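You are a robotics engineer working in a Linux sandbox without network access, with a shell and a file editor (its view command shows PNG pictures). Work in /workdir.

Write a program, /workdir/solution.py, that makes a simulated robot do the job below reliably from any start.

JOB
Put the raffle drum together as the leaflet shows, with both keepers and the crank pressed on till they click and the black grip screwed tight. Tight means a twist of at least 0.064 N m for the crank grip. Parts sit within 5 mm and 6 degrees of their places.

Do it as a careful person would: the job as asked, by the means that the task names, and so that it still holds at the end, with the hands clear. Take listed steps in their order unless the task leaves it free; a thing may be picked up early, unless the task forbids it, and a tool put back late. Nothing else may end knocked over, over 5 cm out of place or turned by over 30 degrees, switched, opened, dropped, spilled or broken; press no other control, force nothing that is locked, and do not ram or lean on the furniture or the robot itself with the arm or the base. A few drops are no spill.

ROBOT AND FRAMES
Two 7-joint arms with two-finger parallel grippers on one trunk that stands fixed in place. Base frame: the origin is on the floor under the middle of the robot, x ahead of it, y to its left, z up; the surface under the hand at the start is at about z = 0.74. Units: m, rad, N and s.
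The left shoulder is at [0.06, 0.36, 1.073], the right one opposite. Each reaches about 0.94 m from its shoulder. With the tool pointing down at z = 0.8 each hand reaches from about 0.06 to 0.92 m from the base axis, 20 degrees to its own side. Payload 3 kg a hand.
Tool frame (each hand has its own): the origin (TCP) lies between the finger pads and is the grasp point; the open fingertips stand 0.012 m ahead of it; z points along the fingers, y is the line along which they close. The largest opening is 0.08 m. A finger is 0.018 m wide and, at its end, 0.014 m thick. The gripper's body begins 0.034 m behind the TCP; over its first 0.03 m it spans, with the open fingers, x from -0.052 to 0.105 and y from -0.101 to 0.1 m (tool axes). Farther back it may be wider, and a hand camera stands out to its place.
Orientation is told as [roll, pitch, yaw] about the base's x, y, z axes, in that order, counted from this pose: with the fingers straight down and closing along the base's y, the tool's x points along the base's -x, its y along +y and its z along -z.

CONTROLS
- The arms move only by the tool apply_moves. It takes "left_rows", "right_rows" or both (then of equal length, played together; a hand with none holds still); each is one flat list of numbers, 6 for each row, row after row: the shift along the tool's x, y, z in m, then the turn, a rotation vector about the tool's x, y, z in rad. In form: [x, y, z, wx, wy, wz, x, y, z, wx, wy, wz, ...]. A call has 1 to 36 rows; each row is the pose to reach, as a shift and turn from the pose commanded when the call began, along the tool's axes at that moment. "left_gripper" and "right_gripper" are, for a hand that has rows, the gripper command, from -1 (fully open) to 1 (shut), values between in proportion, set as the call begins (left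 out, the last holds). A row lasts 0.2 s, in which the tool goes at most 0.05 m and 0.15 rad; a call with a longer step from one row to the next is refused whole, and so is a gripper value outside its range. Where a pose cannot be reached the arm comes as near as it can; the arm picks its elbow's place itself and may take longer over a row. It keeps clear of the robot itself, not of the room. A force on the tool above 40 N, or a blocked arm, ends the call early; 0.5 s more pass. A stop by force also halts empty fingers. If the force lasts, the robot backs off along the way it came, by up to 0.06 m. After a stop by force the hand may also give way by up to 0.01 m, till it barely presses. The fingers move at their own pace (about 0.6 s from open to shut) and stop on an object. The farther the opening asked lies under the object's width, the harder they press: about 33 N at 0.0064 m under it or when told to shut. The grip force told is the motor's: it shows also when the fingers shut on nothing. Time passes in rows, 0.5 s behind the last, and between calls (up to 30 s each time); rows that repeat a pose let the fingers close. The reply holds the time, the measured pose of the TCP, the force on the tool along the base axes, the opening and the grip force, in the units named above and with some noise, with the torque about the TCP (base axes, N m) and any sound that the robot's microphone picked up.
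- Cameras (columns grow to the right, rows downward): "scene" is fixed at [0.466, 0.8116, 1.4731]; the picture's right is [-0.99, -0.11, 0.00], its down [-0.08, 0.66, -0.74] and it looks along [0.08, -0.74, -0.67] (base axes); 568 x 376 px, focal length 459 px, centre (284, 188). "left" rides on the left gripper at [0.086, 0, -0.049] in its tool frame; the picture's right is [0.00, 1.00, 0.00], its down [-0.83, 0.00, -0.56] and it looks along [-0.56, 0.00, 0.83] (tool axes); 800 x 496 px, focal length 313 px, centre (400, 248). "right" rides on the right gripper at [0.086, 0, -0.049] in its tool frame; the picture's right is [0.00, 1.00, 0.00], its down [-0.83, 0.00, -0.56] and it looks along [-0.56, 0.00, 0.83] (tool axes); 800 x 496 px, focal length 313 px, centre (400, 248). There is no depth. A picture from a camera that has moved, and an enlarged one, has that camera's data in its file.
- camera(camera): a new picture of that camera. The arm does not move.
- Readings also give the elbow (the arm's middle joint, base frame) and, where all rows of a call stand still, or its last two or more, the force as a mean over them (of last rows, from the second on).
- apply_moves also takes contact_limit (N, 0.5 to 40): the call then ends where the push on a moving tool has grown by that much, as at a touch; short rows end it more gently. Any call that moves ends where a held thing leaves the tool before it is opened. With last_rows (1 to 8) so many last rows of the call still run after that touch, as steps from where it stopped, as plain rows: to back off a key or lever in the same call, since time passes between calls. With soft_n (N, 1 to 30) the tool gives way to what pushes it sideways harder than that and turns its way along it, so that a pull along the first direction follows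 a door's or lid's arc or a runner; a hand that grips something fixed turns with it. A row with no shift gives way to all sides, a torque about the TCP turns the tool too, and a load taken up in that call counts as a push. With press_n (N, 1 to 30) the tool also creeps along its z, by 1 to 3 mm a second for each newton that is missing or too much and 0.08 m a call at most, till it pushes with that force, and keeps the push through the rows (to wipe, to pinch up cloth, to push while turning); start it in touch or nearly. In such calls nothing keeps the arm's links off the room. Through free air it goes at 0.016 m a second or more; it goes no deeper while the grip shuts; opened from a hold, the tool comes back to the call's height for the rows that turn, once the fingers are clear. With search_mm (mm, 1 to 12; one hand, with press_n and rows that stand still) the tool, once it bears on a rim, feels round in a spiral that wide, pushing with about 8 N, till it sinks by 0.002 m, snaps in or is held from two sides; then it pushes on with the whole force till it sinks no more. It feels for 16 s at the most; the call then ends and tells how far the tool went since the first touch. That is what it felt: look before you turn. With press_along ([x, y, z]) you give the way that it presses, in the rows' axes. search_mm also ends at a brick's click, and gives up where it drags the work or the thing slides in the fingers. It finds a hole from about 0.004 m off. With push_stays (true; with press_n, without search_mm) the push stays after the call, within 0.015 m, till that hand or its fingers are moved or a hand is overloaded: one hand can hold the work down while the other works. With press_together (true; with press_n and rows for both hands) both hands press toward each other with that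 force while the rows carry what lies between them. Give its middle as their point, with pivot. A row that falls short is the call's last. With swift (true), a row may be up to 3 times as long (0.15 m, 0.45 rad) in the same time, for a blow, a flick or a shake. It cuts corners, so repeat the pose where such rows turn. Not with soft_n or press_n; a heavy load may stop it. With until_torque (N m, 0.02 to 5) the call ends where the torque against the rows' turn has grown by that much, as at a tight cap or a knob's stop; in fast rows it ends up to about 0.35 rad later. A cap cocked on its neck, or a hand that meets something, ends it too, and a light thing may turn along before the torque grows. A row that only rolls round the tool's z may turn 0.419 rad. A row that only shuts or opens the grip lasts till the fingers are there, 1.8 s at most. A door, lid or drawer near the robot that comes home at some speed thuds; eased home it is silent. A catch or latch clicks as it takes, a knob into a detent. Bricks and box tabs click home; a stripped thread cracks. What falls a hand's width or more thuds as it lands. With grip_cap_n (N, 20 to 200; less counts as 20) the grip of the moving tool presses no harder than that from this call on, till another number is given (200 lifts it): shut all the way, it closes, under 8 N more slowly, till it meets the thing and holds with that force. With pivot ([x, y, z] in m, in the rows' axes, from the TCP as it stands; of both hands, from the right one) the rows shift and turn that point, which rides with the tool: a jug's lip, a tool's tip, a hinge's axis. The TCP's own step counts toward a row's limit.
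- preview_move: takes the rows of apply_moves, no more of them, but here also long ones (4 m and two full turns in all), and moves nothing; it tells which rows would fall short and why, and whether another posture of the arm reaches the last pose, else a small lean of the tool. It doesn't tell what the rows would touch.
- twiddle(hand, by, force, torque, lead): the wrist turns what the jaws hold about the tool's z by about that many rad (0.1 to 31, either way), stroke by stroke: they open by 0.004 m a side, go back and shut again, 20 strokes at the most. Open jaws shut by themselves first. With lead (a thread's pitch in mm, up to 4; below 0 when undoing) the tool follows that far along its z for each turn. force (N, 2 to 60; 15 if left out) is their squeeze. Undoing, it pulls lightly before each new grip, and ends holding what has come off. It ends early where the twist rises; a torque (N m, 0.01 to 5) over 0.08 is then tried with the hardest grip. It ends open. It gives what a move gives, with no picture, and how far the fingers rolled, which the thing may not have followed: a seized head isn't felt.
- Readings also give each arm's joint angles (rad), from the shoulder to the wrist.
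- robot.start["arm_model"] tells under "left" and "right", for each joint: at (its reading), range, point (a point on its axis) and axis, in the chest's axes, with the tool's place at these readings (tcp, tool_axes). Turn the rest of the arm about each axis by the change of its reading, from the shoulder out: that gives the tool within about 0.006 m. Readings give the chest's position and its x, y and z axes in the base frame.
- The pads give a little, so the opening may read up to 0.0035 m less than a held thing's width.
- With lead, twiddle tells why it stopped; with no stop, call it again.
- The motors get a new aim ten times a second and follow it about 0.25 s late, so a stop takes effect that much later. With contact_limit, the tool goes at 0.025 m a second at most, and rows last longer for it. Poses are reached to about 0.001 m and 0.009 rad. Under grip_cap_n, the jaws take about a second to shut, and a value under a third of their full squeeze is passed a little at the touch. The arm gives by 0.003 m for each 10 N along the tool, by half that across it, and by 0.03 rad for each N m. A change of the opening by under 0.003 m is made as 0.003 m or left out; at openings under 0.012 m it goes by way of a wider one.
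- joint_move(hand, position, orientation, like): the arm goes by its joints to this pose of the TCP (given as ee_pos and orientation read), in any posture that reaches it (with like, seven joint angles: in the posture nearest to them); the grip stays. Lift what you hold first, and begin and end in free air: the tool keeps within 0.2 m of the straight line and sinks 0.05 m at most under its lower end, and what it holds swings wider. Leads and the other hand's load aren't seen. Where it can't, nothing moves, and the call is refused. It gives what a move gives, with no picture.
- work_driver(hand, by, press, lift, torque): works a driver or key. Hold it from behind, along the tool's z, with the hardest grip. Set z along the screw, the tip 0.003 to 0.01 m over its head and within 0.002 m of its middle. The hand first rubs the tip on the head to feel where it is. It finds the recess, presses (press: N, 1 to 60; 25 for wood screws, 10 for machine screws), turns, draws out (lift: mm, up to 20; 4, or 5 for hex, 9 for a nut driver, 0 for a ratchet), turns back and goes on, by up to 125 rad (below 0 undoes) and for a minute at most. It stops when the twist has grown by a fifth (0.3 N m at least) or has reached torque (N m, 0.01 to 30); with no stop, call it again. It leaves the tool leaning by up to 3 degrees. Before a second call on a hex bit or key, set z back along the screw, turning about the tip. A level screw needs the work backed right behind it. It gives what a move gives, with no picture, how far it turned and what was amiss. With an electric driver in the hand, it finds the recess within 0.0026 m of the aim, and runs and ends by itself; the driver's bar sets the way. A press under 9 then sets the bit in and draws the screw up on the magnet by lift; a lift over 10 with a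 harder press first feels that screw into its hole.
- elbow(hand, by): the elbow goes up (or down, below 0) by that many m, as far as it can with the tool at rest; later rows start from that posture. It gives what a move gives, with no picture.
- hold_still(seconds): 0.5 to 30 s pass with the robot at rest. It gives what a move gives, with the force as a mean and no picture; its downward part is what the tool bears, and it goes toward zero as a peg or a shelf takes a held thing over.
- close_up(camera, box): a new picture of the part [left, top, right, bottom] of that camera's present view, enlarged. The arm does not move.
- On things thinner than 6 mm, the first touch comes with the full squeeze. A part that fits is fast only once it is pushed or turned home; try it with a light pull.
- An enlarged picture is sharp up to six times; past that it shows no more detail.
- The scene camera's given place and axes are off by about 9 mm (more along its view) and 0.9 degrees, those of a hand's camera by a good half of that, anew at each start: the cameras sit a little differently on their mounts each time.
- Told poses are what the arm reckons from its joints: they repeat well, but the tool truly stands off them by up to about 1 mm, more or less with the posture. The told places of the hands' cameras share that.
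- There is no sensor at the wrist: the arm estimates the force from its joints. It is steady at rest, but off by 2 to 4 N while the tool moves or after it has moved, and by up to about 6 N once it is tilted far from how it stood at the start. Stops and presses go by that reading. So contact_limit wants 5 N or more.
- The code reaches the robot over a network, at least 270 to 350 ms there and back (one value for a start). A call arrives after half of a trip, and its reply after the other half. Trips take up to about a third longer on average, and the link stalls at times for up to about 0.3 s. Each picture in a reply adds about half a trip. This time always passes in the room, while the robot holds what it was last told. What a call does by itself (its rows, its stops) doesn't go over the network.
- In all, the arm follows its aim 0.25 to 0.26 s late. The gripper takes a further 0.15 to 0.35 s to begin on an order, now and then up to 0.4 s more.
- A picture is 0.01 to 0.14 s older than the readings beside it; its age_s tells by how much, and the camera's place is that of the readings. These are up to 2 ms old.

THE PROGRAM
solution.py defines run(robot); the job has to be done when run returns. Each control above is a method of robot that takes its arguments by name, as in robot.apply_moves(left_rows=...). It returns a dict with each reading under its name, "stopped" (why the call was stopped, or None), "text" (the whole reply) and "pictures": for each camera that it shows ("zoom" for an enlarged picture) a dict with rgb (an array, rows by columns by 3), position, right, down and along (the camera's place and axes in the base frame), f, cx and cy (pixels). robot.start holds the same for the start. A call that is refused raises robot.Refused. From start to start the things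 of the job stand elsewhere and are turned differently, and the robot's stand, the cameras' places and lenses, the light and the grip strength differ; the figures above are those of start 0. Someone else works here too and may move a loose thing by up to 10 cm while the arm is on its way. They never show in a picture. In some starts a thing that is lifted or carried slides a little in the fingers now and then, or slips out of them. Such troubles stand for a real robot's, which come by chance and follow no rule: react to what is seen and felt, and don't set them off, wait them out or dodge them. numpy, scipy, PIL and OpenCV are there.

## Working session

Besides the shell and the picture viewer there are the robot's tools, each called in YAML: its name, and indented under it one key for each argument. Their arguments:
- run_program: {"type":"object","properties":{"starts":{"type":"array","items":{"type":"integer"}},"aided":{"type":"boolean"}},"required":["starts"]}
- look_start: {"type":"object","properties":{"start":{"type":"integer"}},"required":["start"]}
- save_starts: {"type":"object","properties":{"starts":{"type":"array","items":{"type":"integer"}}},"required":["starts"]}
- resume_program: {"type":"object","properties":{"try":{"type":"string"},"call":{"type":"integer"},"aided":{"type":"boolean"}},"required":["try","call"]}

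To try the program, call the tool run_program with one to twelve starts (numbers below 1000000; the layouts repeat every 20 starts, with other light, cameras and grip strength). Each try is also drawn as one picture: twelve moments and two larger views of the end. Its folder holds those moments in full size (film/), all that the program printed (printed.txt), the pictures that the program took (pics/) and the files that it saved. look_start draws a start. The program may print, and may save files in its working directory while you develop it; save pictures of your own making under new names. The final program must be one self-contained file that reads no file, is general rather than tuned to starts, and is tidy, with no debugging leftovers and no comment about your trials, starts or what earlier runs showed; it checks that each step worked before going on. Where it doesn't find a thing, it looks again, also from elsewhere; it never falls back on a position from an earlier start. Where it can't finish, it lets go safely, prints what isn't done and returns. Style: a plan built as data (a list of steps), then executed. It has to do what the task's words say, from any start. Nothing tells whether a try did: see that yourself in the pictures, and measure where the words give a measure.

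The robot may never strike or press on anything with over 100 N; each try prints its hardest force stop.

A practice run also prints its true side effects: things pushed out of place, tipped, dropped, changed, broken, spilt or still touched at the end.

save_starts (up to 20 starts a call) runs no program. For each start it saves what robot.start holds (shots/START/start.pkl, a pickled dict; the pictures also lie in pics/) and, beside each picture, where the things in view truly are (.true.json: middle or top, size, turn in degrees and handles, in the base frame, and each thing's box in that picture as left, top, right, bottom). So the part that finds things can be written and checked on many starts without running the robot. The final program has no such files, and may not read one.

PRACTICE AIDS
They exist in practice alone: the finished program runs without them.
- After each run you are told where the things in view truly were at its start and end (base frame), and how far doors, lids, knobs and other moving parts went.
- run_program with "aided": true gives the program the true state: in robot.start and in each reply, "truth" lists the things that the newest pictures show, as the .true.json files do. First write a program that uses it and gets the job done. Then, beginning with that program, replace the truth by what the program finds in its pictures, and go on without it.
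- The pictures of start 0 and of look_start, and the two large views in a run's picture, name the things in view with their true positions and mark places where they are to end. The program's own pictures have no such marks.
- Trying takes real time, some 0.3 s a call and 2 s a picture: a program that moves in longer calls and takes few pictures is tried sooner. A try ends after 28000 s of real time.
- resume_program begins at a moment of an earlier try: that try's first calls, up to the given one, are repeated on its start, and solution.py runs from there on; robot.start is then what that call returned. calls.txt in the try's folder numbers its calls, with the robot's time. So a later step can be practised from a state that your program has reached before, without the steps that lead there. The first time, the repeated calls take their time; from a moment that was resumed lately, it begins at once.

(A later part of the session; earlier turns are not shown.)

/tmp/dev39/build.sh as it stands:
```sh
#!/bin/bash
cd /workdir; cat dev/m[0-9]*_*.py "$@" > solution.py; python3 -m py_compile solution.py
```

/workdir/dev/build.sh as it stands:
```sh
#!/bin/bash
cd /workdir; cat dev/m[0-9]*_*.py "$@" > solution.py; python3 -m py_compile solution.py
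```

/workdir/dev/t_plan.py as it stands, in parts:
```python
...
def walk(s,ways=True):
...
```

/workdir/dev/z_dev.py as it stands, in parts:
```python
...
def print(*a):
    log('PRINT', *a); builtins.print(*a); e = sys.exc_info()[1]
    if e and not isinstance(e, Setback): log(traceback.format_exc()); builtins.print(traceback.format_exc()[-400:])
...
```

```bash
cd /workdir; cat dev/m5_find.py
```

```text
# ---------------------------------------------------------------- finding things on the table

TABLE = 0.741
AREA = np.array([(0.18, -0.7), (1.15, 0.7)])


class Overhead:
    """Views redrawn as seen from above, at any height over the table.

    Once the table's `top` is known, only the edges that are new on it count."""

    def __init__(self, views, cell, area=AREA, top=None):
        self.views, self.cell, self.origin = views, cell, area[0]
        self.grid = np.dstack(np.meshgrid(*(np.arange(a, b, cell) for a, b in area.T), indexing="ij"))
        self.shape = self.grid.shape[:2]
        self.masks = [255 * v.uncovered(2).astype(np.uint8) for v in views]
        self.earlier = top and Overhead(top.views, cell, area)
        self.on_table = top.under(self.grid, top.extent) if top else True
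        self.fields = {}

    def pictures(self, height):
        """Each view's picture at that height, and where it is valid."""
        for view, mask in zip(self.views, self.masks):
            to_camera = (inv(view.camera) @ pose((*self.origin, TABLE + height)))[:3]
            lens = np.array([(view.f, 0, view.middle[0]), (0, view.f, view.middle[1]), Z])
            H = lens @ to_camera[:, (1, 0, 3)] * (self.cell, self.cell, 1)
            rgb, valid = (cv2.warpPerspective(image, H, self.shape[::-1],
                                              flags=cv2.INTER_LINEAR | cv2.WARP_INVERSE_MAP)
                          for image in (view.rgb, mask))
            yield rgb, cv2.erode(valid, np.ones((5, 5))) > 250

    def field(self, height):
        """The direction of the edges (as a doubled angle), strong where all views agree on it."""
        level = round(height / self.cell)
        if level not in self.fields:
            total, count = np.zeros((2, *self.shape), np.float32), np.zeros(self.shape, np.float32)
            for rgb, valid in self.pictures(level * self.cell):
                xx, yy, xy = gradient_products(rgb, 0.8)
                total += np.array([yy - xx, -2 * xy]) * (valid / (xx + yy + 0.03))
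                count += valid
            self.fields[level] = total / np.maximum(count, 0.6 * min(len(self.views), 4))
            if self.earlier:
                self.fields[level] -= self.earlier.field(height)
        return self.fields[level]

    def near_tone(self, tone, height):
        """The cells near which one of the views shows that tone."""
        points = np.dstack([self.grid, np.full(self.shape, TABLE + height)])
        return np.any([cv2.remap(cv2.blur((v.tones[tone] & v.uncovered(1)).astype(np.float32), (11, 11)),
                                 v.project(points).astype(np.float32), None, cv2.INTER_NEAREST) > 0.1
                       for v in self.views], axis=0)

    def candidates(self, kind, rest, count=200):
        """The poses in which a thing resting that way lines up best with the edges."""
        at, along, _ = kind.solid.seen_edges(apply(inv(rest), 5 * Z))
        at, along = apply(rest, at), along @ rest[:3, :3].T
        chosen = spread(at, 60)
        at, angles = at[chosen], heading(along[chosen].T)
        middle = (at[:, :2].min(0) + at[:, :2].max(0)) / 2
        flat = (at[:, :2] - middle) / self.cell
        rim = int(np.linalg.norm(flat, axis=1).max()) + 2
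        fields = {z: np.pad(self.field(z * self.cell), ((0, 0), (rim, rim), (rim, rim)))
                  for z in set(np.round(at[:, 2] / self.cell))}
        best, best_yaw = np.zeros((2, *self.shape), np.float32)
        for yaw in np.linspace(0, 2 * np.pi, 2 * rim + 8, endpoint=False):
            score = np.zeros(self.shape, np.float32)
            cells = np.round(flat @ turns(2, yaw)[:2, :2].T).astype(int) + rim
            for (i, j), z, angle in zip(cells, np.round(at[:, 2] / self.cell), 2 * (angles + yaw)):
                for plane, weight in zip(fields[z], (np.cos(angle), np.sin(angle))):
                    cv2.scaleAdd(plane[i:i + self.shape[0], j:j + self.shape[1]], weight / len(at), score, score)
            best_yaw[score > best] = yaw
            best = np.maximum(best, score)
        best *= self.on_table
        if kind.tone:
            best *= self.near_tone(kind.tone, apply(rest, kind.solid.centre)[2])
        peaks = np.argwhere((best > 0.15) & (best == cv2.dilate(best, np.ones((7, 7)))))
        peaks = sorted(map(tuple, peaks), key=lambda p: -best[p])[:count]
        return [(best[p], pose((*self.grid[p], TABLE), Z * best_yaw[p]) @ pose((*-middle, 0)) @ rest) for p in peaks]


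def gradient_products(rgb, blur):
    dx, dy = (cv2.Sobel(np.sqrt(rgb + 10), -1, *order, scale=1 / 8) for order in ((0, 1), (1, 0)))
    return [cv2.GaussianBlur(cv2.transform(a * b, np.ones((1, 3))), (0, 0), blur)
            for a, b in ((dx, dx), (dy, dy), (dx, dy))]


def tone_shares(kind, T, views):
    """For each view that shows the thing, how much of its outline and of a band round that has the thing's colour."""
    for view in views:
        free, tone = view.uncovered(1), view.tones[kind.tone]
        inner, near, far = (view.covered([(kind.solid, T)], grow) & free for grow in (0, 2, 6))
        if inner.sum() > 30:
            yield tone[inner].mean(), tone[far & ~near].sum() / max((far & ~near).sum(), 1)


def tone_match(kind, T, views):
    """How well the thing's colour fills its outline and stops there, in the better half of the views."""
    matches = sorted(inside - 2 * outside for inside, outside in tone_shares(kind, T, views))
    return np.mean(matches[len(matches) // 2:]) if matches else 0.0


def fit_lying(solid, T, views, reach=5 * MM):
    return fit(solid, T, views, (10, 10, 0.6, 0.05, 0.05, 8), pose(apply(T, solid.centre)), reach)


def fit_leaning(solid, T, views, reach=6 * MM):
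    return fit(solid, T, views, (5, 5, 5, 10, 10, 10), pose(apply(T, solid.centre)), reach)


def end_for_end(solid, T):
    middle = pose(apply(T, solid.centre * (solid is not DRUM)))
    return middle @ spin(Z, np.pi) @ inv(middle) @ T


def right_way_round(kind, T, views):
    """Decides between a lying thing's pose and the same turned end for end; tells whether that is beyond doubt."""
    ways = [T, end_for_end(kind.solid, T)]
    if kind is DRUMS:
        marks = [evidence(SQUARE_END, way, views, [(DRUM, way)]) for way in ways]
        return ways[np.argmax(marks)], np.ptp(marks) > 60
    found, turned = (fit_lying(kind.solid, way, views) for way in ways)
    return turned.T if turned.score > found.score + 0.03 else T, True


def sightings(kind, overhead, taken, rests, settle=fit_lying):
    """Where a thing of that kind may lie outside the solids `taken`, with the merit of each sighting, best first."""
    def is_free(T, overlap):
        return all(clearance(kind.solid, T, *body, 0) > -overlap for body in taken)

    found, roughly = [], min(kind.solid.radius / 7, 3 * overhead.cell)
    for rest in rests:
        free = ((score, T) for score, T in overhead.candidates(kind, rest) if is_free(T, roughly))
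        for score, T in itertools.islice(free, 5 if kind.tone else 3):
            best = settle(kind.solid, T, overhead.views, max(2 * overhead.cell, 5 * MM))
            best.score += score + (tone_match(kind, best.T, overhead.views) if kind.tone else 0)
            found += [best] * is_free(best.T, 5 * MM)
    return sorted(found, reverse=True)


def any_rest(kind):
    """A part's ways to lie: on the table, on the sign's rest or the like, or on the base."""
    return [pose(height * Z) @ rest for height in (0, 0.013, 0.026) for rest in kind.rests + kind.perches]


def any_lean(kind):
    """A long part's ways to lean on something."""
    leans = [spin(axis, angle * DEG) @ kind.rests[kind is SIGNS] for axis in (X, Y, -X, -Y) for angle in (14, 32)]
    return [pose(-TABLE * Z) @ on_the_table(kind.solid, T) for T in leans if kind.solid.radius > 0.03]


def on_the_table(solid, T):
    return pose((TABLE - apply(T, solid.corners)[:, 2].min()) * Z) @ T


def search(kind, views, taken, top=None):
    """The likeliest poses of a thing of that kind, and whether the first is beyond doubt."""
    solid = kind.solid
    overhead = Overhead(views, (4 if solid.radius > 0.1 else 2.5) * MM, top=top)
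    found = sightings(kind, overhead, taken, kind.rests[:1])
    if found and found[0].score > kind.merit:
        T, sure = right_way_round(kind, found[0].T, views)
        return [T], sure
    if not kind.grasps:
        return [], False
    found = sightings(kind, overhead, taken, any_rest(kind))
    found += sightings(kind, overhead, taken, any_lean(kind), fit_leaning)
    guesses = []
    for guess in sorted(found, reverse=True):
        if guess.score > 0.6 * kind.merit and all(clearance(solid, guess.T, solid, T, 0.01) > 0 for T in guesses):
            guesses.append(guess.T)
    return guesses[:4], False


def tumbles(kind, T):
    """All of a part's ways to lie at the place of T and square to it."""
    yaw = heading(T[:, np.abs(T[2, :3]).argmin()])
    place = pose((*apply(T, kind.solid.centre)[:2], TABLE), Z * yaw)
    lowest = apply(T, kind.solid.corners)[:, 2].min()
    return [place @ spin(Z, k * 90 * DEG) @ rest for rest in any_rest(kind) for k in range(4)
            if abs(apply(place @ rest, kind.solid.corners)[:, 2].min() - max(lowest, TABLE)) < 8 * MM]


def examine(kind, T, views):
    """The pose, lying or leaning, that enlarged views show best for a part near T, scored by its evidence."""
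    solid, middle = kind.solid, apply(T, kind.solid.centre)[:2]
    overhead = Overhead(views, solid.radius / 30, np.array([middle - 2.2 * solid.radius, middle + 2.2 * solid.radius]))

    def odds(P):
        return 1.12 if P[2, :3] @ kind.rests[0][2, :3] > 0.9 else 1.0

    def judged(settle, starts, weight=1.0):
        poses = (settle(solid, start, views).T for start in starts)
        return [Fit(P, evidence(solid, P, views) * odds(P) * weight, 1) for P in poses]

    starts = [T, *(found.T for found in sightings(kind, overhead, [], any_rest(kind))[:10])]
    lying = judged(fit_lying, starts + [end_for_end(solid, start) for start in starts], 1.2)
    leaning = judged(fit_leaning, [T, *(found.T for found in lying)])
    for found in (max(leaning), max(lying)) * (kind is not DRUMS):
        lying += judged(fit_lying, tumbles(kind, found.T), 1.2)
    best = max(lying + leaning)
    coloured = not kind.tone or any(inside - outside > 0.28 for inside, outside in tone_shares(kind, best.T, views))
    return Fit(right_way_round(kind, best.T, views)[0] if kind is DRUMS else best.T, best.score * coloured, 1)


class TableTop:
    """Where the table is bare (or bears only the kit), and where other things lie on it."""

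    CELL = 4 * MM
    CLUTTER = 0.022

    def __init__(self, views, kit):
        fine = Overhead(views, self.CELL / 2)
        rough, seen = np.zeros((2, *fine.grid[::2, ::2].shape[:2]), int)
        for rgb, valid in fine.pictures(0):
            detail = np.sqrt(cv2.GaussianBlur(rgb, (0, 0), 0.6)) - np.sqrt(cv2.GaussianBlur(rgb, (0, 0), 1.5))
            valid = ~grown(~valid, 2)
            rough += grown(valid & (np.linalg.norm(detail, axis=2) > 0.2), 2)[::2, ::2]
            seen += valid[::2, ::2]
        self.views, self.grid = views, fine.grid[::2, ::2]
        smooth = np.where(seen > 0, rough < seen.clip(max=2), self.footprint(kit, 0.05)) | self.footprint(kit, 0.008)
        _, patches = cv2.connectedComponents((~grown(~smooth, 3)).astype(np.uint8))
        self.bare = ~grown(~grown(np.isin(patches, patches[self.footprint(kit)]) & (patches > 0), 7), 4)
        rows, columns = (np.flatnonzero(count > 0.35 * count.max()) for count in map(self.bare.sum, (1, 0)))
        top = np.zeros_like(self.bare)
        top[rows[0]:rows[-1], columns[0]:columns[-1]] = True
        self.front = self.grid[rows[0], 0, 0]
        self.extent = grown(top | self.bare, 3)
        self.clutter = top & grown(~grown(self.bare, 5), 2)
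        self.clear = self.space([])

    def cells(self, points):
        cells = np.round((np.asarray(points)[..., :2] - AREA[0]) / self.CELL).astype(int)
        return cells.clip(0, np.array(self.grid.shape[:2]) - 1)

    def footprint(self, bodies, margin=0.0):
        mask = np.zeros(self.grid.shape[:2], np.uint8)
        for solid, T in bodies:
            cells = self.cells(apply(T, solid.corners))[:, ::-1]
            cv2.fillConvexPoly(mask, cv2.convexHull(cells.astype(np.int32)), 1)
        return grown(mask, round(margin / self.CELL))

    def space(self, bodies):
        """For each cell, the distance to the nearest of the bodies, other things or the table's edge."""
        return cv2.distanceTransform((self.bare & ~self.footprint(bodies)).astype(np.uint8), cv2.DIST_L2, 5) * self.CELL

    def under(self, points, chart):
        return chart[tuple(np.moveaxis(self.cells(points), -1, 0))]

    def inland(self, points):
        """How far the points are from the table's edge and the other things on it."""
        return self.under(points, self.clear)

    def height(self, points):
        """How high the points are over the table and the other things on it."""
        return points[:, 2] - TABLE - self.CLUTTER * self.under(points, self.clutter)


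def grown(mask, cells):
    disc = cv2.getStructuringElement(cv2.MORPH_ELLIPSE, (2 * cells + 1,) * 2)
    return cv2.dilate(mask.astype(np.uint8), disc) > 0
```

```bash
cd /workdir; grep -h "examine" runs/041_*/log.txt | awk '{k=$3; e=$NF+0; b=(e<=0)?"0":(e<30)?"a<30":(e<60)?"b<60":(e<100)?"c<100":(e<150)?"d<150":(e<200)?"e<200":"f>=200"; c[k" "b]++} END{for(x in c) print x, c[x]}' | sort | tr '\n' ';'; echo; for d in runs/041_*; do grep -h "examine" $d/log.txt | sed 's/  */ /g; s/\[[0-9, ]*\] (/(/' | awk -v d=${d##*start} '$NF+0>0 && $NF+0<200 {print d, $0}'; done | cut -c1-120 | head -50
```

```text
crank 0 39;crank c<100 1;crank d<150 1;crank e<200 2;crank f>=200 8;drum 0 36;drum f>=200 11;grip 0 29;grip c<100 1;grip e<200 1;grip f>=200 2;keeper 0 420;keeper a<30 1;keeper c<100 1;keeper f>=200 20;post 0 42;post a<30 4;post b<60 1;post c<100 3;post d<150 3;post e<200 1;post f>=200 36;sign d<150 2;sign e<200 1;sign f>=200 6;
306  671.8 examine post ([0.668, -0.021, 0.802], [0.09, 1.0, 0.02]) ev 61
306  997.8 examine post ([0.669, -0.025, 0.748], [1.0, 0.09, 0.01]) ev 20
306 1318.4 examine post ([0.651, -0.027, 0.777], [-0.08, 1.0, -0.06]) ev 120
306 1920.2 examine post ([0.65, -0.027, 0.78], [-0.06, 1.0, -0.01]) ev 127
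306 2215.2 examine post ([0.648, -0.027, 0.763], [-0.25, 0.97, -0.02]) ev 4
306 2451.4 examine post ([0.651, -0.027, 0.778], [-0.06, 1.0, -0.01]) ev 139
306 2950.6 examine post ([0.651, -0.027, 0.777], [-0.08, 1.0, -0.05]) ev 93
307  935.5 examine sign ([0.38, 0.044, 0.764], [-0.26, 0.96, -0.12]) ev 103
307 1079.9 examine grip ([0.387, 0.009, 0.753], [0.99, -0.0, 0.1]) ev 61
307 1199.2 examine sign ([0.433, -0.106, 0.746], [-0.0, 1.0, 0.0]) ev 134
307 1891.5 examine keeper ([0.415, 0.268, 0.75], [-1.0, 0.0, 0.0]) ev 78
308 2222.7 examine grip ([0.88, -0.292, 0.753], [0.99, 0.0, 0.1]) ev 183
309  903.2 examine sign ([0.363, 0.109, 0.769], [-0.0, -0.0, 1.0]) ev 177
310  584.9 examine post ([0.555, -0.03, 0.76], [-0.0, 1.0, -0.1]) ev 156
314 1287.5 examine keeper ([0.712, 0.158, 0.755], [0.05, 0.17, 0.98]) ev 11
316  262.0 examine post ([0.501, -0.211, 0.747], [1.0, -0.0, 0.0]) ev 72
316 1509.0 examine crank ([0.5, -0.08, 0.764], [0.0, -0.03, -1.0]) ev 131
316 1732.4 examine crank ([0.597, 0.109, 0.776], [0.9, 0.01, 0.43]) ev 64
317 1725.8 examine post ([0.604, 0.104, 0.761], [-0.27, 0.96, -0.11]) ev 29
317 3060.4 examine post ([0.606, 0.099, 0.763], [-0.27, 0.96, -0.02]) ev 35
317 3223.6 examine post ([0.466, 0.167, 0.759], [0.99, -0.14, -0.04]) ev 9
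317 4123.5 examine crank ([0.5, -0.018, 0.77], [0.02, 0.39, 0.92]) ev 176
317 4245.9 examine crank ([0.5, -0.018, 0.77], [-0.02, 0.39, 0.92]) ev 194
```

```bash
cd /workdir; grep "PRINT\|DROP\|slide" runs/041_start315/log.txt | sed 's/  */ /g' | cut -c1-170 | head -40; ls runs/041_start315
```

```text
 69.9 DROP post [0.708, -0.219, 0.857] TRUE [([0.686, -0.214, 0.746], -8.0, 90), ([0.779, -0.282, 0.746], 19.0, 90)]
 75.9 PRINT Setback while trying to stand both posts in the base: the post slipped out of the fingers.
 216.1 DROP post [0.584, 0.061, 0.898] TRUE [([0.723, 0.179, 0.746], 28.0, 90), ([0.779, -0.282, 0.746], 19.0, 90)]
 221.7 PRINT Setback while trying to stand both posts in the base: the post slipped out of the fingers.
 333.8 DROP post [0.705, -0.209, 0.95] TRUE [([0.723, 0.179, 0.746], 28.0, 90), ([0.701, -0.208, 0.943], 90.0, 104)]
 376.6 PRINT Setback while trying to stand both posts in the base: the post was held amiss and has been put down.
 670.3 DROP sign [0.518, 0.043, 1.017] TRUE [([0.448, 0.107, 0.743], -50.0, 90)]
 675.9 PRINT Setback while trying to set the sign in its slot: the sign slipped out of the fingers.
 790.6 DROP sign [0.536, 0.18, 1.042] TRUE [([0.51, 0.133, 0.743], -61.0, 90)]
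 796.4 PRINT Setback while trying to set the sign in its slot: the sign slipped out of the fingers.
1073.4 DROP drum [0.679, 0.282, 0.947] TRUE [([0.71, 0.36, 0.795], -79.0, 90)]
1079.0 PRINT Setback while trying to lay the drum in the forks: the drum slipped out of the fingers.
1216.0 DROP keeper [0.452, 0.041, 0.8] TRUE [([0.451, 0.04, 0.748], -141.0, 0), ([0.442, 0.198, 0.748], -97.0, 0)]
1222.1 PRINT Setback while trying to press both keepers on till they click: the keeper slipped out of the fingers.
1329.5 DROP keeper [0.452, 0.041, 0.899] TRUE [([0.434, 0.055, 0.749], 122.0, 90), ([0.442, 0.198, 0.748], -97.0, 0)]
1335.3 PRINT Setback while trying to press both keepers on till they click: the keeper slipped out of the fingers.
1445.6 DROP keeper [0.469, -0.03, 0.893] TRUE [([0.238, -0.509, 0.009], 105.0, 90), ([0.442, 0.198, 0.748], -97.0, 0)]
1451.4 PRINT Setback while trying to press both keepers on till they click: the keeper slipped out of the fingers.
2339.4 PRINT Setback while trying to press both keepers on till they click: can't find the keeper.
3148.0 PRINT Setback while trying to press both keepers on till they click: can't find the keeper.
3915.8 PRINT Setback while trying to press both keepers on till they click: can't find the keeper.
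4691.4 PRINT Setback while trying to press both keepers on till they click: can't find the keeper.
5433.5 PRINT Setback while trying to press both keepers on till they click: can't find the keeper.
6215.6 PRINT Setback while trying to press both keepers on till they click: can't find the keeper.
6991.9 PRINT Setback while trying to press both keepers on till they click: can't find the keeper.
7778.1 PRINT Setback while trying to press both keepers on till they click: can't find the keeper.
7778.1 PRINT Not done: press both keepers on till they click; see which side of the drum the hatch is on; press the crank on till it clicks; start the grip on the crank's
calls.txt
film.png
log.txt
printed.txt
rec.pkl
solution.py
```

```bash
cd /workdir; dev/build.sh; wc solution.py; awk 'length>120' solution.py | head; grep -n "#" solution.py | cut -c1-150; python3 - <<'E'
import ast,re,collections
src=open('solution.py').read(); t=ast.parse(src)
words=collections.Counter(re.findall(r'[A-Za-z_][A-Za-z_0-9]*',src))
defs=set()
for n in ast.walk(t):
    if isinstance(n,(ast.FunctionDef,ast.ClassDef)): defs.add(n.name)
    if isinstance(n,ast.Name) and isinstance(n.ctx,ast.Store): defs.add(n.id)
    if isinstance(n,ast.Attribute) and isinstance(n.ctx,ast.Store): defs.add(n.attr)
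    if isinstance(n,(ast.Import,ast.ImportFrom)):
        for a in n.names: defs.add((a.asname or a.name).split('.')[0])
    if isinstance(n,ast.arg): defs.add(n.arg)
print([d for d in defs if words[d]<2])
E
grep -n "open(\|truth\|pickle\|print(" solution.py
```

```text
  2457  14678 120343 solution.py
25:# ---------------------------------------------------------------- poses and solids
227:# ---------------------------------------------------------------- the kit (drawn in mm)
462:# ---------------------------------------------------------------- fitting solids to pictures
659:# ---------------------------------------------------------------- the arms
881:# ---------------------------------------------------------------- finding things on the table
1143:# ---------------------------------------------------------------- planning moves
1147:# Places for a hand-over (x counted from the nearest that is well over the table), the part's lean and a toll.
1733:# ---------------------------------------------------------------- keeping track of things
1895:# ---------------------------------------------------------------- doing the job
1898:# Rounds of lookouts for the left hand (x, y, z, pitch and yaw in degrees); the right hand mirrors them.
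1932:    # ---- getting about
1962:    # ---- looking
2048:    # ---- handling parts
2237:    # ---- making room
2310:    # ---- the steps of the plan
2413:# ---------------------------------------------------------------- the plan
2449:        except Exception as setback:  # whatever went wrong, the robot must not be left holding things
['run']
1100:        smooth = np.where(seen > 0, rough < seen.clip(max=2), self.footprint(kit, 0.05)) | self.footprint(kit, 0.008)
1102:        self.bare = ~grown(~grown(np.isin(patches, patches[self.footprint(kit)]) & (patches > 0), 7), 4)
1115:    def footprint(self, bodies, margin=0.0):
1124:        return cv2.distanceTransform((self.bare & ~self.footprint(bodies)).astype(np.uint8), cv2.DIST_L2, 5) * self.CELL
1587:                shape = top.footprint([(BASE, pose((*top.grid[40, 40], 0), start[:3, :3]) @ spin(Z, k * 10 * DEG))])
2447:            print("The raffle drum is put together.")
2450:            print(f"Setback while trying to {step.text}: {setback}.")
2456:            print(f"Setback while letting go: {setback}.")
2457:    print("Not done: " + "; ".join(step.text for step in PLAN[reached:]) + ".")
```

```bash
cd /workdir; cat dev/m6_plan.py
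```

```text
# ---------------------------------------------------------------- planning moves

BACK = pose((0, 0, -0.07))
FIRST_TURN = 4.4
# Places for a hand-over (x counted from the nearest that is well over the table), the part's lean and a toll.
MEETINGS = [((0, 0, 0.94), 0, 0), ((0.07, 0, 0.94), 0, 0.1),
            ((0.07, -0.14, 0.94), 0, 0.3), ((0.07, 0.14, 0.94), 0, 0.3),
            ((0, 0, 1.05), 0, 0.4), ((0, 0, 1), 45, 0.8),
            ((0, -0.12, 0.96), 0, 1.2), ((0, 0.12, 0.96), 0, 1.2),
            ((0, 0, 1.13), 0, 1.6), ((0, 0, 1.1), 45, 2)]


@dataclass
class Obstacles:
    """Placed solids, each with the berth that it is given, and balls (x, y, z, radius)."""
    bodies: list = field(default_factory=list)
    balls: np.ndarray = field(default_factory=lambda: np.zeros((0, 4)))

    def with_bodies(self, bodies):
        return Obstacles(self.bodies + [(*body, 0) for body in bodies], self.balls)

    def with_arm(self, arm, q, opening):
        hand = [(*body, 8 * MM) for body in gripper(arm.kin.tool(q), opening)]
        return Obstacles(self.bodies + hand, np.vstack([self.balls, arm.kin.balls(q) + (0, 0, 0, 0.015)]))

    def gap_to(self, bodies, enough=0.03):
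        for solid, T in bodies:
            for other, S, berth in self.bodies:
                berth += 2 * MM * (solid is PALM)
                enough = clearance(solid, T, other, S, enough + berth) - berth
                if enough < 0:
                    return enough
            enough = np.min(solid.distance(apply(inv(T), self.balls[:, :3])) - self.balls[:, 3], initial=enough)
        return enough

    def gap_to_balls(self, balls):
        centres, radii = balls[:, :3], balls[:, 3]
        gaps = [centres[:, 2] - TABLE - TableTop.CLUTTER]
        gaps += [solid.distance(apply(inv(T), centres)) - berth for solid, T, berth in self.bodies]
        gaps += [np.linalg.norm(centres - ball[:3], axis=1) - ball[3] for ball in self.balls]
        return np.min(np.array(gaps) - radii)


@dataclass(eq=False)
class Move:
    """A hand's visit to a part at the pose T, with its postures there, drawn back empty, and shifted by `lift`."""
    arm: Arm
    grasp: Grasp
    T: np.ndarray
    cost: float
    at: np.ndarray
    back: np.ndarray
    lifted: np.ndarray = None
    lift: np.ndarray = None
    action: str = None
    detail: object = None

    def meant(self, action, detail=None, cost=0.0):
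        return replace(self, action=action, detail=detail, cost=self.cost + cost)


def cheapest(moves):
    return min(filter(None, moves), key=lambda move: move.cost, default=None)


class Bench:
    """What is known of the table, the things on it and the two arms."""

    def __init__(self, arms, kinds):
        self.arms = arms
        self.things = [Thing(kind) for kind in kinds]
        self.top = None
        self.mishaps = Counter()

    def the(self, kind):
        return next(thing for thing in self.things if thing.kind is kind)

    def placed(self):
        return [thing for thing in self.things if thing.place is not None]

    def lying(self):
        """The parts that lie loose."""
        return [thing for thing in self.placed() if thing.kind.grasps and thing.parent is None]

    def stands(self):
        """The flat things that a part may have come to lie on since the start."""
        return [self.the(BASES), self.the(RESTS)] if self.top else []

    def spare(self, kind):
        return [thing for thing in self.placed() if thing.kind is kind and not thing.joint]

    def mounted(self, kind=None):
        return [thing for thing in self.things if thing.joint and kind in (None, thing.kind)]

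    def free_seats(self, joint):
        return [(host, seat) for host in self.things if host.kind is joint.host for seat in joint.seats
                if not any(thing.parent is host and thing.seat is seat for thing in self.things)]

    def other(self, arm):
        return self.arms[arm is self.arms[0]]

    def peril(self, part, points):
        """How bad (0 to 1) it would be if the part fell from these points: it might go over the table's edge, hit
        other people's things, get stuck on the base or knock something light away."""
        beside_base = np.abs(apply(inv(self.the(BASES).T), points)) - BASE.half_size
        safety = np.minimum(self.top.inland(points), beside_base[..., :2].max(-1).clip(min=0) + 0.045)
        for light in set(self.spare(GRIPS) + self.spare(RESTS)) - {part}:
            apart = np.linalg.norm((points - light.T[:3, 3])[..., :2], axis=-1)
            safety = np.minimum(safety, apart + 0.1 * self.top.inland(light.T[:3, 3]) + 0.02 * (light.kind is RESTS))
        return np.exp(-safety / (0.04 + 0.25 * np.abs(points[..., 2] - TABLE)))

    def over_table(self, bodies):
        points = np.vstack([apply(T, solid.probes) for solid, T in bodies])
        return np.min(self.top.height(points) if self.top else points[:, 2] - TABLE)


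class Planner:
    """Finds moves that keep `leeway` (rad) in the joints and a `berth` round all that isn't being worked on.

    The leaflet, which might topple, is given `extra` room."""

    def __init__(self, bench, leeway=0.07, berth=2 * MM, extra=10 * MM):
        self.bench, self.leeway, self.berth, self.extra = bench, leeway, berth, extra

    def obstacles(self, *ignored):
        def berth(thing):
            return 0 if thing.joint else self.berth + self.extra * (thing.kind is LEAFLETS)
        return Obstacles([(*thing.body, berth(thing)) for thing in self.bench.placed() if thing not in ignored])

    def reach(self, arm, grasp, T, obstacles, lift=None, roll=0.0, floor=0.0):
        """The visit with that grasp, during which the part moves by `lift` or the tool rolls; None if it can't be."""
        kin, tool = arm.kin, T @ grasp.G
        if np.linalg.norm(tool[:3, 3] - kin.shoulder) > 1 or tool[2, 2] > 0.3:
            return None
        Q = kin.postures(tool, self.leeway)
        rolled = Q + np.eye(7)[6] * roll * kin.signs[6]
        fits = kin.leeway(rolled) > self.leeway
        if not fits.any():
            return None
        Q, strain = Q[fits], np.maximum(kin.strain(Q[fits]), kin.strain(rolled[fits]))
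        ends = [tool @ BACK] + ([] if lift is None else [pose(lift) @ tool])
        room = 0.012
        for P in [tool, *(blend(tool, end, share) for end in ends for share in (0.25, 0.55, 1)),
                  *rolling(tool, roll), *rolling(ends[-1], roll)]:
            hand = gripper(P, grasp.opening)
            if self.bench.over_table(hand) < floor + 0.8 * MM or (room := obstacles.gap_to(hand, room)) < 0:
                return None
        for i in np.argsort(strain)[::8][:6]:
            postures = [Q[i]] + [kin.nearest(end, Q[i], self.leeway) for end in ends]
            if all(q is not None and obstacles.gap_to_balls(kin.balls(q)) > 5 * MM for q in postures):
                distrust = 4 * max(self.bench.mishaps[arm, grasp] - 1, 0)
                return Move(arm, grasp, T, strain[i] + grasp.cost + 1 - room / 0.012 + distrust, *postures, lift=lift)

    def lifting(self, kind, T, holds, obstacles):
        """The visits that lift a loose part from T, or lay it there: straight up, or off a seat it has dropped on."""
        seats = [host.T @ seat for host, seat in self.bench.free_seats(JOINT_OF[kind]) if host.joint]
        lift = kind.lift * next((S[:3, 2] for S in seats if gap(S, T)[0] < 0.02), Z)
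        floor = min(self.bench.over_table([(kind.solid, T)]), 0)
        return (self.reach(*hold, T @ twin, obstacles, lift, floor=floor) for hold in holds for twin in kind.twins)

    def picks(self, part, obstacles):
        return self.lifting(part.kind, part.T, itertools.product(self.bench.arms, part.kind.grasps), obstacles)

    def at_hand(self, kind):
        """Whether a part of that kind is held, or lies where one of its usual grasps gets at it."""
        return any(part.parent or any(self.picks(part, self.obstacles(part))) for part in self.bench.spare(kind))

    def comes_free(self, part, shift, obstacles):
        """Whether a lying part can be shifted so without more than brushing other things."""
        brushed = Obstacles([(solid, T, clearance(*part.body, solid, T, 0) - 2 * MM)
                             for solid, T, _ in obstacles.bodies])
        return brushed.gap_to([(part.kind.solid, pose(shift * share) @ part.T) for share in np.linspace(0, 1, 7)]) > 0

    def fishing(self, part, obstacles):
        """The visits that draw a part out of a tight spot, with any grasp that fits."""
        floor = np.clip(self.bench.over_table([part.body]), -1.5 * MM, 0)
        rises = self.comes_free(part, part.kind.lift * Z, obstacles)
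        for grasp in makeshift_grasps(part.kind):
            lift = part.kind.lift * Z if rises else 0.01 * Z - 0.07 * (part.T @ grasp.G)[:3, 2]
            if rises or self.comes_free(part, lift, obstacles):
                yield from (self.reach(arm, grasp, part.T, obstacles, lift, floor=floor) for arm in self.bench.arms)

    def hemming(self, part):
        """The lying parts but for which a part could be picked up, each with the hand's bodies in that pick."""
        for other in self.bench.lying():
            if other is not part and clearance(*part.body, *other.body, 0.12) < 0.12:
                without = self.obstacles(part, other)
                if move := cheapest(self.picks(part, without)) or cheapest(self.fishing(part, without)):
                    tool = move.T @ move.grasp.G
                    yield other, gripper(tool, move.grasp.opening) + gripper(tool @ BACK, move.grasp.opening)

    def fishing_on(self, part, obstacles):
        """The cheapest of these visits after which the part can be put down in a usual way, else the cheapest."""
        moves, unlike = sorted(filter(None, self.fishing(part, obstacles)), key=lambda move: move.cost), []
        for move in moves:
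            if all(np.dot(gap(move.grasp.G, other.grasp.G), (40, 1.5)) > 1 for other in unlike):
                unlike.append(move)
        return next((move for move in unlike[:10] if self.route(part, hold=(move.arm, move.grasp))), cheapest(moves))

    def sliding(self, part, obstacles):
        """The visit that slides a low part, with the fingertips on top of it, to where it can be picked up."""
        solid, bench = part.kind.solid, self.bench
        points, middle = apply(part.T, solid.probes), apply(part.T, solid.centre)
        if np.ptp(points[:, 2]) > 0.04:
            return None
        settled = min(tumbles(part.kind, part.T), key=lambda T: gap(T, part.T)[1], default=part.T)
        length = 0.65 * solid.half_size.max() * part.T[:3, solid.half_size.argmax()]
        crowns = [np.append(spot[:2], points[np.linalg.norm((points - spot)[:, :2], axis=1).argsort()[:15], 2].max())
                  for spot in (middle, middle + length, middle - length)]
        for distance, crown in itertools.product((0.03, 0.06, 0.1), crowns):
            shifts = distance * turns(2, np.arange(0, 360, 30) * DEG) @ X
            for shift in shifts[np.argsort(bench.peril(part, middle + shifts))]:
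                if (bench.top.inland(middle + shift) > 0.05 and self.comes_free(part, shift, obstacles)
                        and any(self.picks(replace(part, place=pose(0.85 * shift) @ settled), obstacles))):
                    if move := cheapest(self.reach(arm, grasp, pose(crown), obstacles, shift,
                                                   floor=min(crown[2] - TABLE, 0.015) - 2 * MM)
                                        for arm in bench.arms for grasp in FINGERTIPS):
                        return move

    def seating(self, arm, grasp, joint, S, obstacles):
        """The visit that puts a part on the seat at S."""
        lift = S[:3, 2] * (joint.depth * MM + joint.part.lift)
        if joint.fastening == "thread":
            return cheapest(self.reach(arm, grasp, S @ spin(Z, a * DEG), obstacles, lift, FIRST_TURN)
                            for a in range(0, 360, 15))
        return cheapest(self.reach(arm, grasp, S @ twin, obstacles, lift) for twin in joint.part.twins)

    def hold(self, arm, joint, obstacles):
        """The visit that steadies the work: the far post is held against the crank's push, and fingertips on top
        of the drum keep it from turning with the grip."""
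        if joint is SQUARE:
            thing = min(self.bench.mounted(POSTS), key=lambda post: post.seat[0, 3])
            T, grasps = thing.T, self.post_holds(thing)
        else:
            thing = self.bench.the(DRUMS)
            T, grasps = upright(thing.T), DRUM_HOLDS
        move = cheapest(self.reach(arm, grasp, T, obstacles) for grasp in grasps)
        return move and move.meant("hold", thing)

    def post_holds(self, post):
        """The grasps for a standing post; the pads have to stay under its keeper."""
        capped = any(keeper.parent is post for keeper in self.bench.mounted(KEEPERS))
        return [grasp for grasp in POST_HOLDS if not capped or grasp.G[2, 3] < 0.103]

    def turning(self, arm, crank, angle, obstacles):
        """The visit that turns the crank by its hub; near a half turn it may go either way round."""
        angles = [a for a in (angle, angle - np.copysign(2 * np.pi, angle)) if abs(a) < 3.8]
        moves = [(self.reach(arm, grasp, crank, obstacles, roll=-a), a) for grasp in CRANK_HOLDS for a in angles]
        return cheapest(move.meant("turn", a) for move, a in moves if move)

    def landing(self, arm):
        """The visit that lowers the arm's load, however it is held, onto a free spot."""
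        part, obstacles = arm.load, self.obstacles(arm.load)
        solid, moves = part.kind.solid, []
        for spot in self.spots(part, ()):
            T = pose((*spot[:2, 3], 0), Z * heading(spot[:, 1])) @ DOWN
            below = -min(apply(T @ part.place, solid.corners)[:, 2].min(), -13 * MM)
            moves.append(self.reach(arm, replace(arm.grasp, G=inv(part.place)),
                                    pose((TABLE + below) * Z) @ T @ part.place, obstacles, (0.03 + solid.radius) * Z))
        return cheapest(moves)

    def waiting(self, arm):
        """The posture in which an arm is out of the way; with a load it stays low over the bare table."""
        if arm.load:
            top, obstacles = self.bench.top, self.obstacles(arm.load)
            space = top.space([thing.body for thing in self.bench.placed() if thing is not arm.load])
            places = np.array(list(itertools.product((0.45, 0.55, 0.65), (0.45, 0.35, 0.25), (0.92, 1.0))))
            places[:, 1] *= arm.side
            for place in places[np.argsort(self.bench.peril(arm.load, places) - np.abs(places[:, 1]))]:
                T = pose(place) @ DOWN
                bodies = gripper(T, arm.width) + [(arm.load.kind.solid, T @ arm.load.place)]
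                if (top.under(place, space) > 0.05 and len(arm.kin.postures(T))
                        and min(obstacles.gap_to(bodies), self.bench.over_table(bodies)) >= 0.03):
                    return arm.kin.easiest(T)
< truncated lines 277-330 >
                merit[np.linalg.norm(top.grid - spot, axis=2) < 0.09] = -np.inf
                for rest, yaw in itertools.product(thing.kind.rests, range(0, 360, 45)):
                    if apply(rest, solid.corners)[:, 2].min() < 1 * MM:
                        yield pose((*spot, TABLE), Z * yaw * DEG) @ rest

    def meetings(self, thing):
        """The places for a hand-over, best first: each one's toll, and the poses that the part may have there."""
        meetings = []
        for (x, y, z), lean, toll in MEETINGS:
            point = np.array((max(0.46, self.bench.top.front + 0.13) + x, y, z))
            poses = [pose(point, turns(2, yaw * DEG) @ R @ turns(1, lean * DEG))
                     for yaw in (0, 45) for R in Rotation.create_group("O").as_matrix()]
            meetings.append((toll + 12 * self.bench.peril(thing, point) ** 2, poses))
        return sorted(meetings, key=lambda meeting: meeting[0])

    def route(self, thing, joint=None, keep_out=(), hold=None):
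        """The cheapest picks, hand-overs and put-downs that bring a part to a seat, or else out of the way.

        A state of the search is the number of a place on the table, a hold (arm, grasp), or None once seated.
        It starts from the present state, or from the `hold` that is given."""
        bench, kind = self.bench, thing.kind
        start = hold or ((thing.parent, thing.parent.grasp) if thing.parent else 0)
        obstacles = self.obstacles(thing)
        holds = list(itertools.product(bench.arms, kind.grasps))
        places = [thing.T, *self.spots(thing, keep_out)]
        meetings = self.meetings(thing)

        @cache
        def offers(hold, meeting):
            moves = (self.reach(*hold, P, obstacles) for P in meetings[meeting][1]
                     if obstacles.gap_to([(kind.solid, P)]) > 0.02)
            return list(filter(None, moves))

        def passes(mover, stayer):
            """Whether one arm can come and go while the other stays."""
            crowd = Obstacles().with_arm(stayer.arm, stayer.at, stayer.grasp.width)
            return all(crowd.gap_to_balls(mover.arm.kin.balls(q)) > 0
                       for q in (mover.at, *np.linspace(mover.back, mover.arm.parked, 10)))

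        def hand_over(giver, taker):
            twins = [twin for twin in kind.twins if fit_together(giver[1], taker[1], twin)]
            best = None
            for meeting, (toll, _) in enumerate(meetings if twins else []):
                pairs = [(given, self.reach(*taker, given.T @ twin, obstacles))
                         for given in offers(giver, meeting) for twin in twins]
                best = cheapest([best] + [taken.meant("hand_over", given, given.cost + toll)
                                          for given, taken in pairs
                                          if taken and passes(taken, given) and passes(given, taken)])
                if best and best.cost < giver[1].cost + taker[1].cost + 3.5 + toll:
                    break
            return best

        def visit(action, hold, place):
            move = cheapest(self.lifting(kind, places[place], [hold], obstacles.with_bodies(keep_out if place else ())))
            return move and move.meant(action)

        def seat(hold):
            moves = [(self.seating(*hold, joint, host.T @ S, obstacles), (joint, host, S))
                     for host, S in bench.free_seats(joint)]
            arms_cross = joint.steadied and hold[0].side * bench.the(BASES).T[1, 0] < -0.3
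            return cheapest(move.meant("seat", where, 6 * arms_cross) for move, where in moves if move)

        workers = [arm for arm in bench.arms
                   if joint and (not joint.steadied or self.hold(bench.other(arm), joint, obstacles))]
        endings = {hold: move for hold in filter(None, [start, *holds])
                   if hold[0] in workers and hold[1].final and (move := seat(hold))}

        def still_to_pay(state):
            if not joint:
                return 0
            return endings[state].cost if state in endings else min(m.cost for m in endings.values()) + (
                1.5 if isinstance(state, int) else 6)

        def options(state):
            """The next states, each with its toll, the least that its move may cost, and the search for that."""
            if isinstance(state, int):
                return [(hold, 0, 1.5 + hold[1].cost, partial(visit, "pick", hold, state)) for hold in holds]
            return ([(hold, 3, 3 + hold[1].cost + state[1].cost, partial(hand_over, state, hold))
                     for hold in holds if hold[0] is not state[0]]
                    + [(place, 4 + 8 * bench.peril(thing, places[place][:3, 3] + 0.05 * Z), 1.5,
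                        partial(visit, "put", state, place)) for place in range(1, len(places))])

        order, done = itertools.count(), set()
        queue = [(0, 0, 0, start, [], None)]
        while queue and (endings or not joint):
            _, _, cost, state, moves, search_move = heapq.heappop(queue)
            if state in done:
                continue
            if search_move:
                least, move = search_move[0], search_move[1]()
                if move:
                    cost += max(move.cost, least)
                    heapq.heappush(queue, (cost + still_to_pay(state), -next(order), cost, state, moves + [move], None))
                continue
            if state is None or not joint and isinstance(state, int) and state > 0:
                return moves
            done.add(state)
            if state in endings:
                last = endings[state]
                heapq.heappush(queue, (cost + last.cost, -next(order), 0, None, moves + [last], None))
            for after, toll, least, look_for in options(state):
                heapq.heappush(queue, (cost + toll + least + still_to_pay(after), next(order), cost + toll, after,
                                       moves, (least, look_for)))

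    def base_path(self, joint, movable):
        """The cheapest way to slide the base over bare table to where the joint can be made with ease."""
        bench, top = self.bench, self.bench.top
        base = bench.the(BASES)
        start, stride = base.T, 4
        fixed = [thing for thing in bench.placed() if thing.parent is None and thing not in (base, *movable)]
        cell = top.cells(start[:3, 3])
        thinned = np.s_[cell[0] % stride::stride, cell[1] % stride::stride]

        def space_round_base(things):
            space, layers = top.space([thing.body for thing in things]), []
            for k in range(18):
                shape = top.footprint([(BASE, pose((*top.grid[40, 40], 0), start[:3, :3]) @ spin(Z, k * 10 * DEG))])
                layers.append(cv2.erode(space, shape[:81, :81].astype(np.uint8))[thinned])
            return np.array(layers * 2)

        free, centres = space_round_base(fixed), top.grid[thinned] - top.grid[tuple(cell)] + start[:2, 3]
        origin = (0, *(cell // stride))
        toll = 1 + (0.035 - free).clip(min=0) ** 2 * 1e4 + 2 * (space_round_base(movable) < np.minimum(free, 0.02))
        toll[(free < min(0.01, max(free[origin], top.CELL))) | (np.abs(centres[..., 1]) > 0.35)
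             | (centres[..., 0] > max(0.74, start[0, 3] + 0.02))] = np.inf
        toll[origin] = 1
        nodes, edges = np.arange(toll.size).reshape(toll.shape), []
        for step in list(itertools.product((-1, 0, 1), repeat=3))[:13]:
            weight = (toll + np.roll(toll, step, (0, 1, 2))) * np.linalg.norm(np.multiply(step, (1.2, 1, 1)))
            edges.append(np.array([weight, nodes, np.roll(nodes, step, (0, 1, 2))])[:, np.isfinite(weight)])
        weights, *ends = np.hstack(edges)
        costs, before = dijkstra(coo_matrix((weights, np.array(ends, int)), (toll.size,) * 2), directed=False,
                                 indices=nodes[origin], return_predecessors=True)

        def place(node):
            k, i, j = np.unravel_index(node, toll.shape)
            return pose((*centres[i, j], start[2, 3]), start[:3, :3]) @ spin(Z, k * 10 * DEG)

        goals = nodes[:, origin[1] % 2::2, origin[2] % 2::2].ravel()
        goals = sorted(goals[np.isfinite(costs[goals])], key=lambda node: costs[node] + 6 * toll.flat[node])
        shut_in = bench.spare(joint.part) if joint.part is SIGNS or not self.at_hand(joint.part) else []
        picks = []
        for part in shut_in:
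            apart = self.obstacles(part, base, *bench.mounted())
            moves = list(filter(None, self.picks(part, apart))) or list(filter(None, self.fishing(part, apart)))
            picks += [(part, move) for move in moves[::len(moves) // 30 + 1]]

        def frees_part(judge):
            return any(judge.reach(move.arm, move.grasp, move.T, judge.obstacles(part), move.lift, floor=-np.inf)
                       for part, move in picks)

        try:
            for judge in (Planner(bench, 0.28, 12 * MM), Planner(bench, 0.18, 5 * MM), Planner(bench, 0.1)):
                for goal in goals[1:600]:
                    base.T = place(goal)
                    if (not shut_in or frees_part(judge)) and judge.workable(joint):
                        return [place(node) for node in traced(before, goal)]
        finally:
            base.T = start

    def drag(self, path):
        """The visit to a post by which the base can be led farthest along the path."""
        bench, moves = self.bench, []
        base = bench.the(BASES)
        others = self.obstacles(base, *bench.mounted())
        holds = [(post, grasp) for post in bench.mounted(POSTS) for grasp in self.post_holds(post)]
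        for arm, (post, grasp) in itertools.product(bench.arms, holds):
            move = self.reach(arm, grasp, post.T, self.obstacles(post))
            q, count = move and move.at, 0
            while q is not None and count + 1 < len(path):
                tool = path[count + 1] @ post.place @ grasp.G
                q = arm.kin.nearest(tool, q, 0.2)
                if (q is None or arm.kin.nearest(tool @ BACK, q, 0.15) is None
                        or others.gap_to(gripper(tool, grasp.opening)) < 8 * MM
                        or others.gap_to_balls(arm.kin.balls(q)) < 8 * MM):
                    break
                count += 1
            if count:
                moves.append(move.meant("drag", (post, path[1:count + 1]), -5 * count))
        return cheapest(moves)

    def way(self, arm, goal):
        """Postures through which the arm can swing to the goal, clear of all else; None if there are none."""
        bench, kin, other = self.bench, arm.kin, self.bench.other(arm)
        obstacles = self.obstacles(arm.load).with_arm(other, other.q, other.width)
        sags = [] if not arm.load else [0, 15 * DEG] if arm.load.kind is DRUMS else [0]

        def room(q):
            tool = kin.tool(q)
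            bodies = gripper(tool, arm.width) + [(arm.load.kind.solid, tool @ spin(Y, sag) @ arm.load.place)
                                                 for sag in sags]
            return min(obstacles.gap_to(bodies), bench.over_table(bodies), obstacles.gap_to_balls(kin.balls(q)))

        def inland(q):
            return bench.top.inland(kin.tool(q)[:3, 3]) if arm.load else 0

        def escapes(q):
            """Postures with the tool raised, drawn back, drawn to the arm's own side or sent farther inland."""
            T = kin.tool(q)
            rises = [max(height - T[2, 3], 0) * Z for height in (0.93, 1.03, 1.15)]
            inward = 0.15 * (kin.shoulder - T[:3, 3]) * (1, 1, 0)
            shifts = rises + [rises[1] + inward, rises[2] + inward, -0.1 * T[:3, 2], 0.25 * arm.side * Y]
            if arm.load:
                around = np.array([r * turns(2, a * DEG) @ X for r in (0.07, 0.14) for a in range(0, 360, 30)])
                safest = around[bench.peril(arm.load, T[:3, 3] + around).argmin()]
                shifts += [safest + (height - T[2, 3]) * Z for height in (0.87, 0.95, 1.05)]
            postures = (kin.nearest(pose(shift) @ T, q) for shift in shifts if shift.any())
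            return [posture for posture in postures if posture is not None]

        ends = [(q, 0.7 * room(q) - 1 * MM) for q in (arm.q, goal)]
        least_inland = 0.8 * min(inland(arm.q), inland(goal), 0.1)
        stations = [arm.q, goal, arm.parked, *escapes(arm.q), *escapes(goal)]
        near_ends = len(stations)
        stations = np.array(stations + [station for q in np.linspace(arm.q, goal, 5)[1:-1] for station in escapes(q)])

        def lack(q):
            """The room that is lacking; a load that strays from over the bare table counts as a little."""
            wanted = min(0.025, *(gap + 0.04 * np.abs(q - end).max() for end, gap in ends))
            return max(wanted - room(q), 0.5 * MM * (inland(q) < least_inland))

        @cache
        def blocked(i, j, bearable):
            count = int(np.abs(stations[j] - stations[i]) @ (12, 12, 10, 10, 6, 6, 4)) + 2
            return any(lack(q) > bearable for q in np.linspace(stations[i], stations[j], count)[1:-1])

        tolls = np.linalg.norm(stations - stations[:, None], axis=2) + 0.3
        if arm.load:
            middle = apply(arm.load.place, arm.load.kind.solid.centre)
            perils = bench.peril(arm.load, kin.carry(np.linspace(stations, stations[:, None], 9), middle))
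            tolls *= 1 + 30 * np.mean(perils ** 2, axis=0)
        counts = [len(stations)] if arm.load else [near_ends, len(stations)]
        for bearable, count in itertools.product((0, 1 * MM, 8 * MM, 16 * MM), counts):
            lengths = tolls[:count, :count].copy()
            lengths[:, [lack(q) > bearable and i > 1 for i, q in enumerate(stations[:count])]] = 0
            while way := traced(dijkstra(lengths, indices=0, return_predecessors=True)[1], 1)[1:]:
                leg = next((leg for leg in zip([0] + way, way) if blocked(*leg, bearable)), None)
                if leg is None:
                    return list(stations[way])
                lengths[leg] = 0


def traced(before, goal):
    """The nodes that lead to the goal, given each node's predecessor."""
    return (traced(before, before[goal]) if before[goal] >= 0 else []) + [goal]


@cache
def makeshift_grasps(kind):
    """Those of a part's all-round grasps to which the open hand gets without touching it."""
    part = Obstacles().with_bodies([(kind.solid, pose())])
    return [grasp for grasp in ALL_ROUND.get(kind, []) if all(
        part.gap_to(gripper(grasp.G @ pose(-back * Z), grasp.opening), 2 * MM) > 1.5 * MM for back in (0, 0.02))]


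def fit_together(first, second, twin):
    """Whether two hands can hold one part with these grasps, and each can come and go while the other holds."""
    grasps = [(first, first.G), (second, twin @ second.G)]
    return all(Obstacles().with_bodies(gripper(G, holding.width)).gap_to(
        gripper(blend(H, H @ BACK, share), moving.opening)) > 3 * MM
        for (holding, G), (moving, H) in (grasps, grasps[::-1]) for share in (0, 0.3, 0.6, 1))
```

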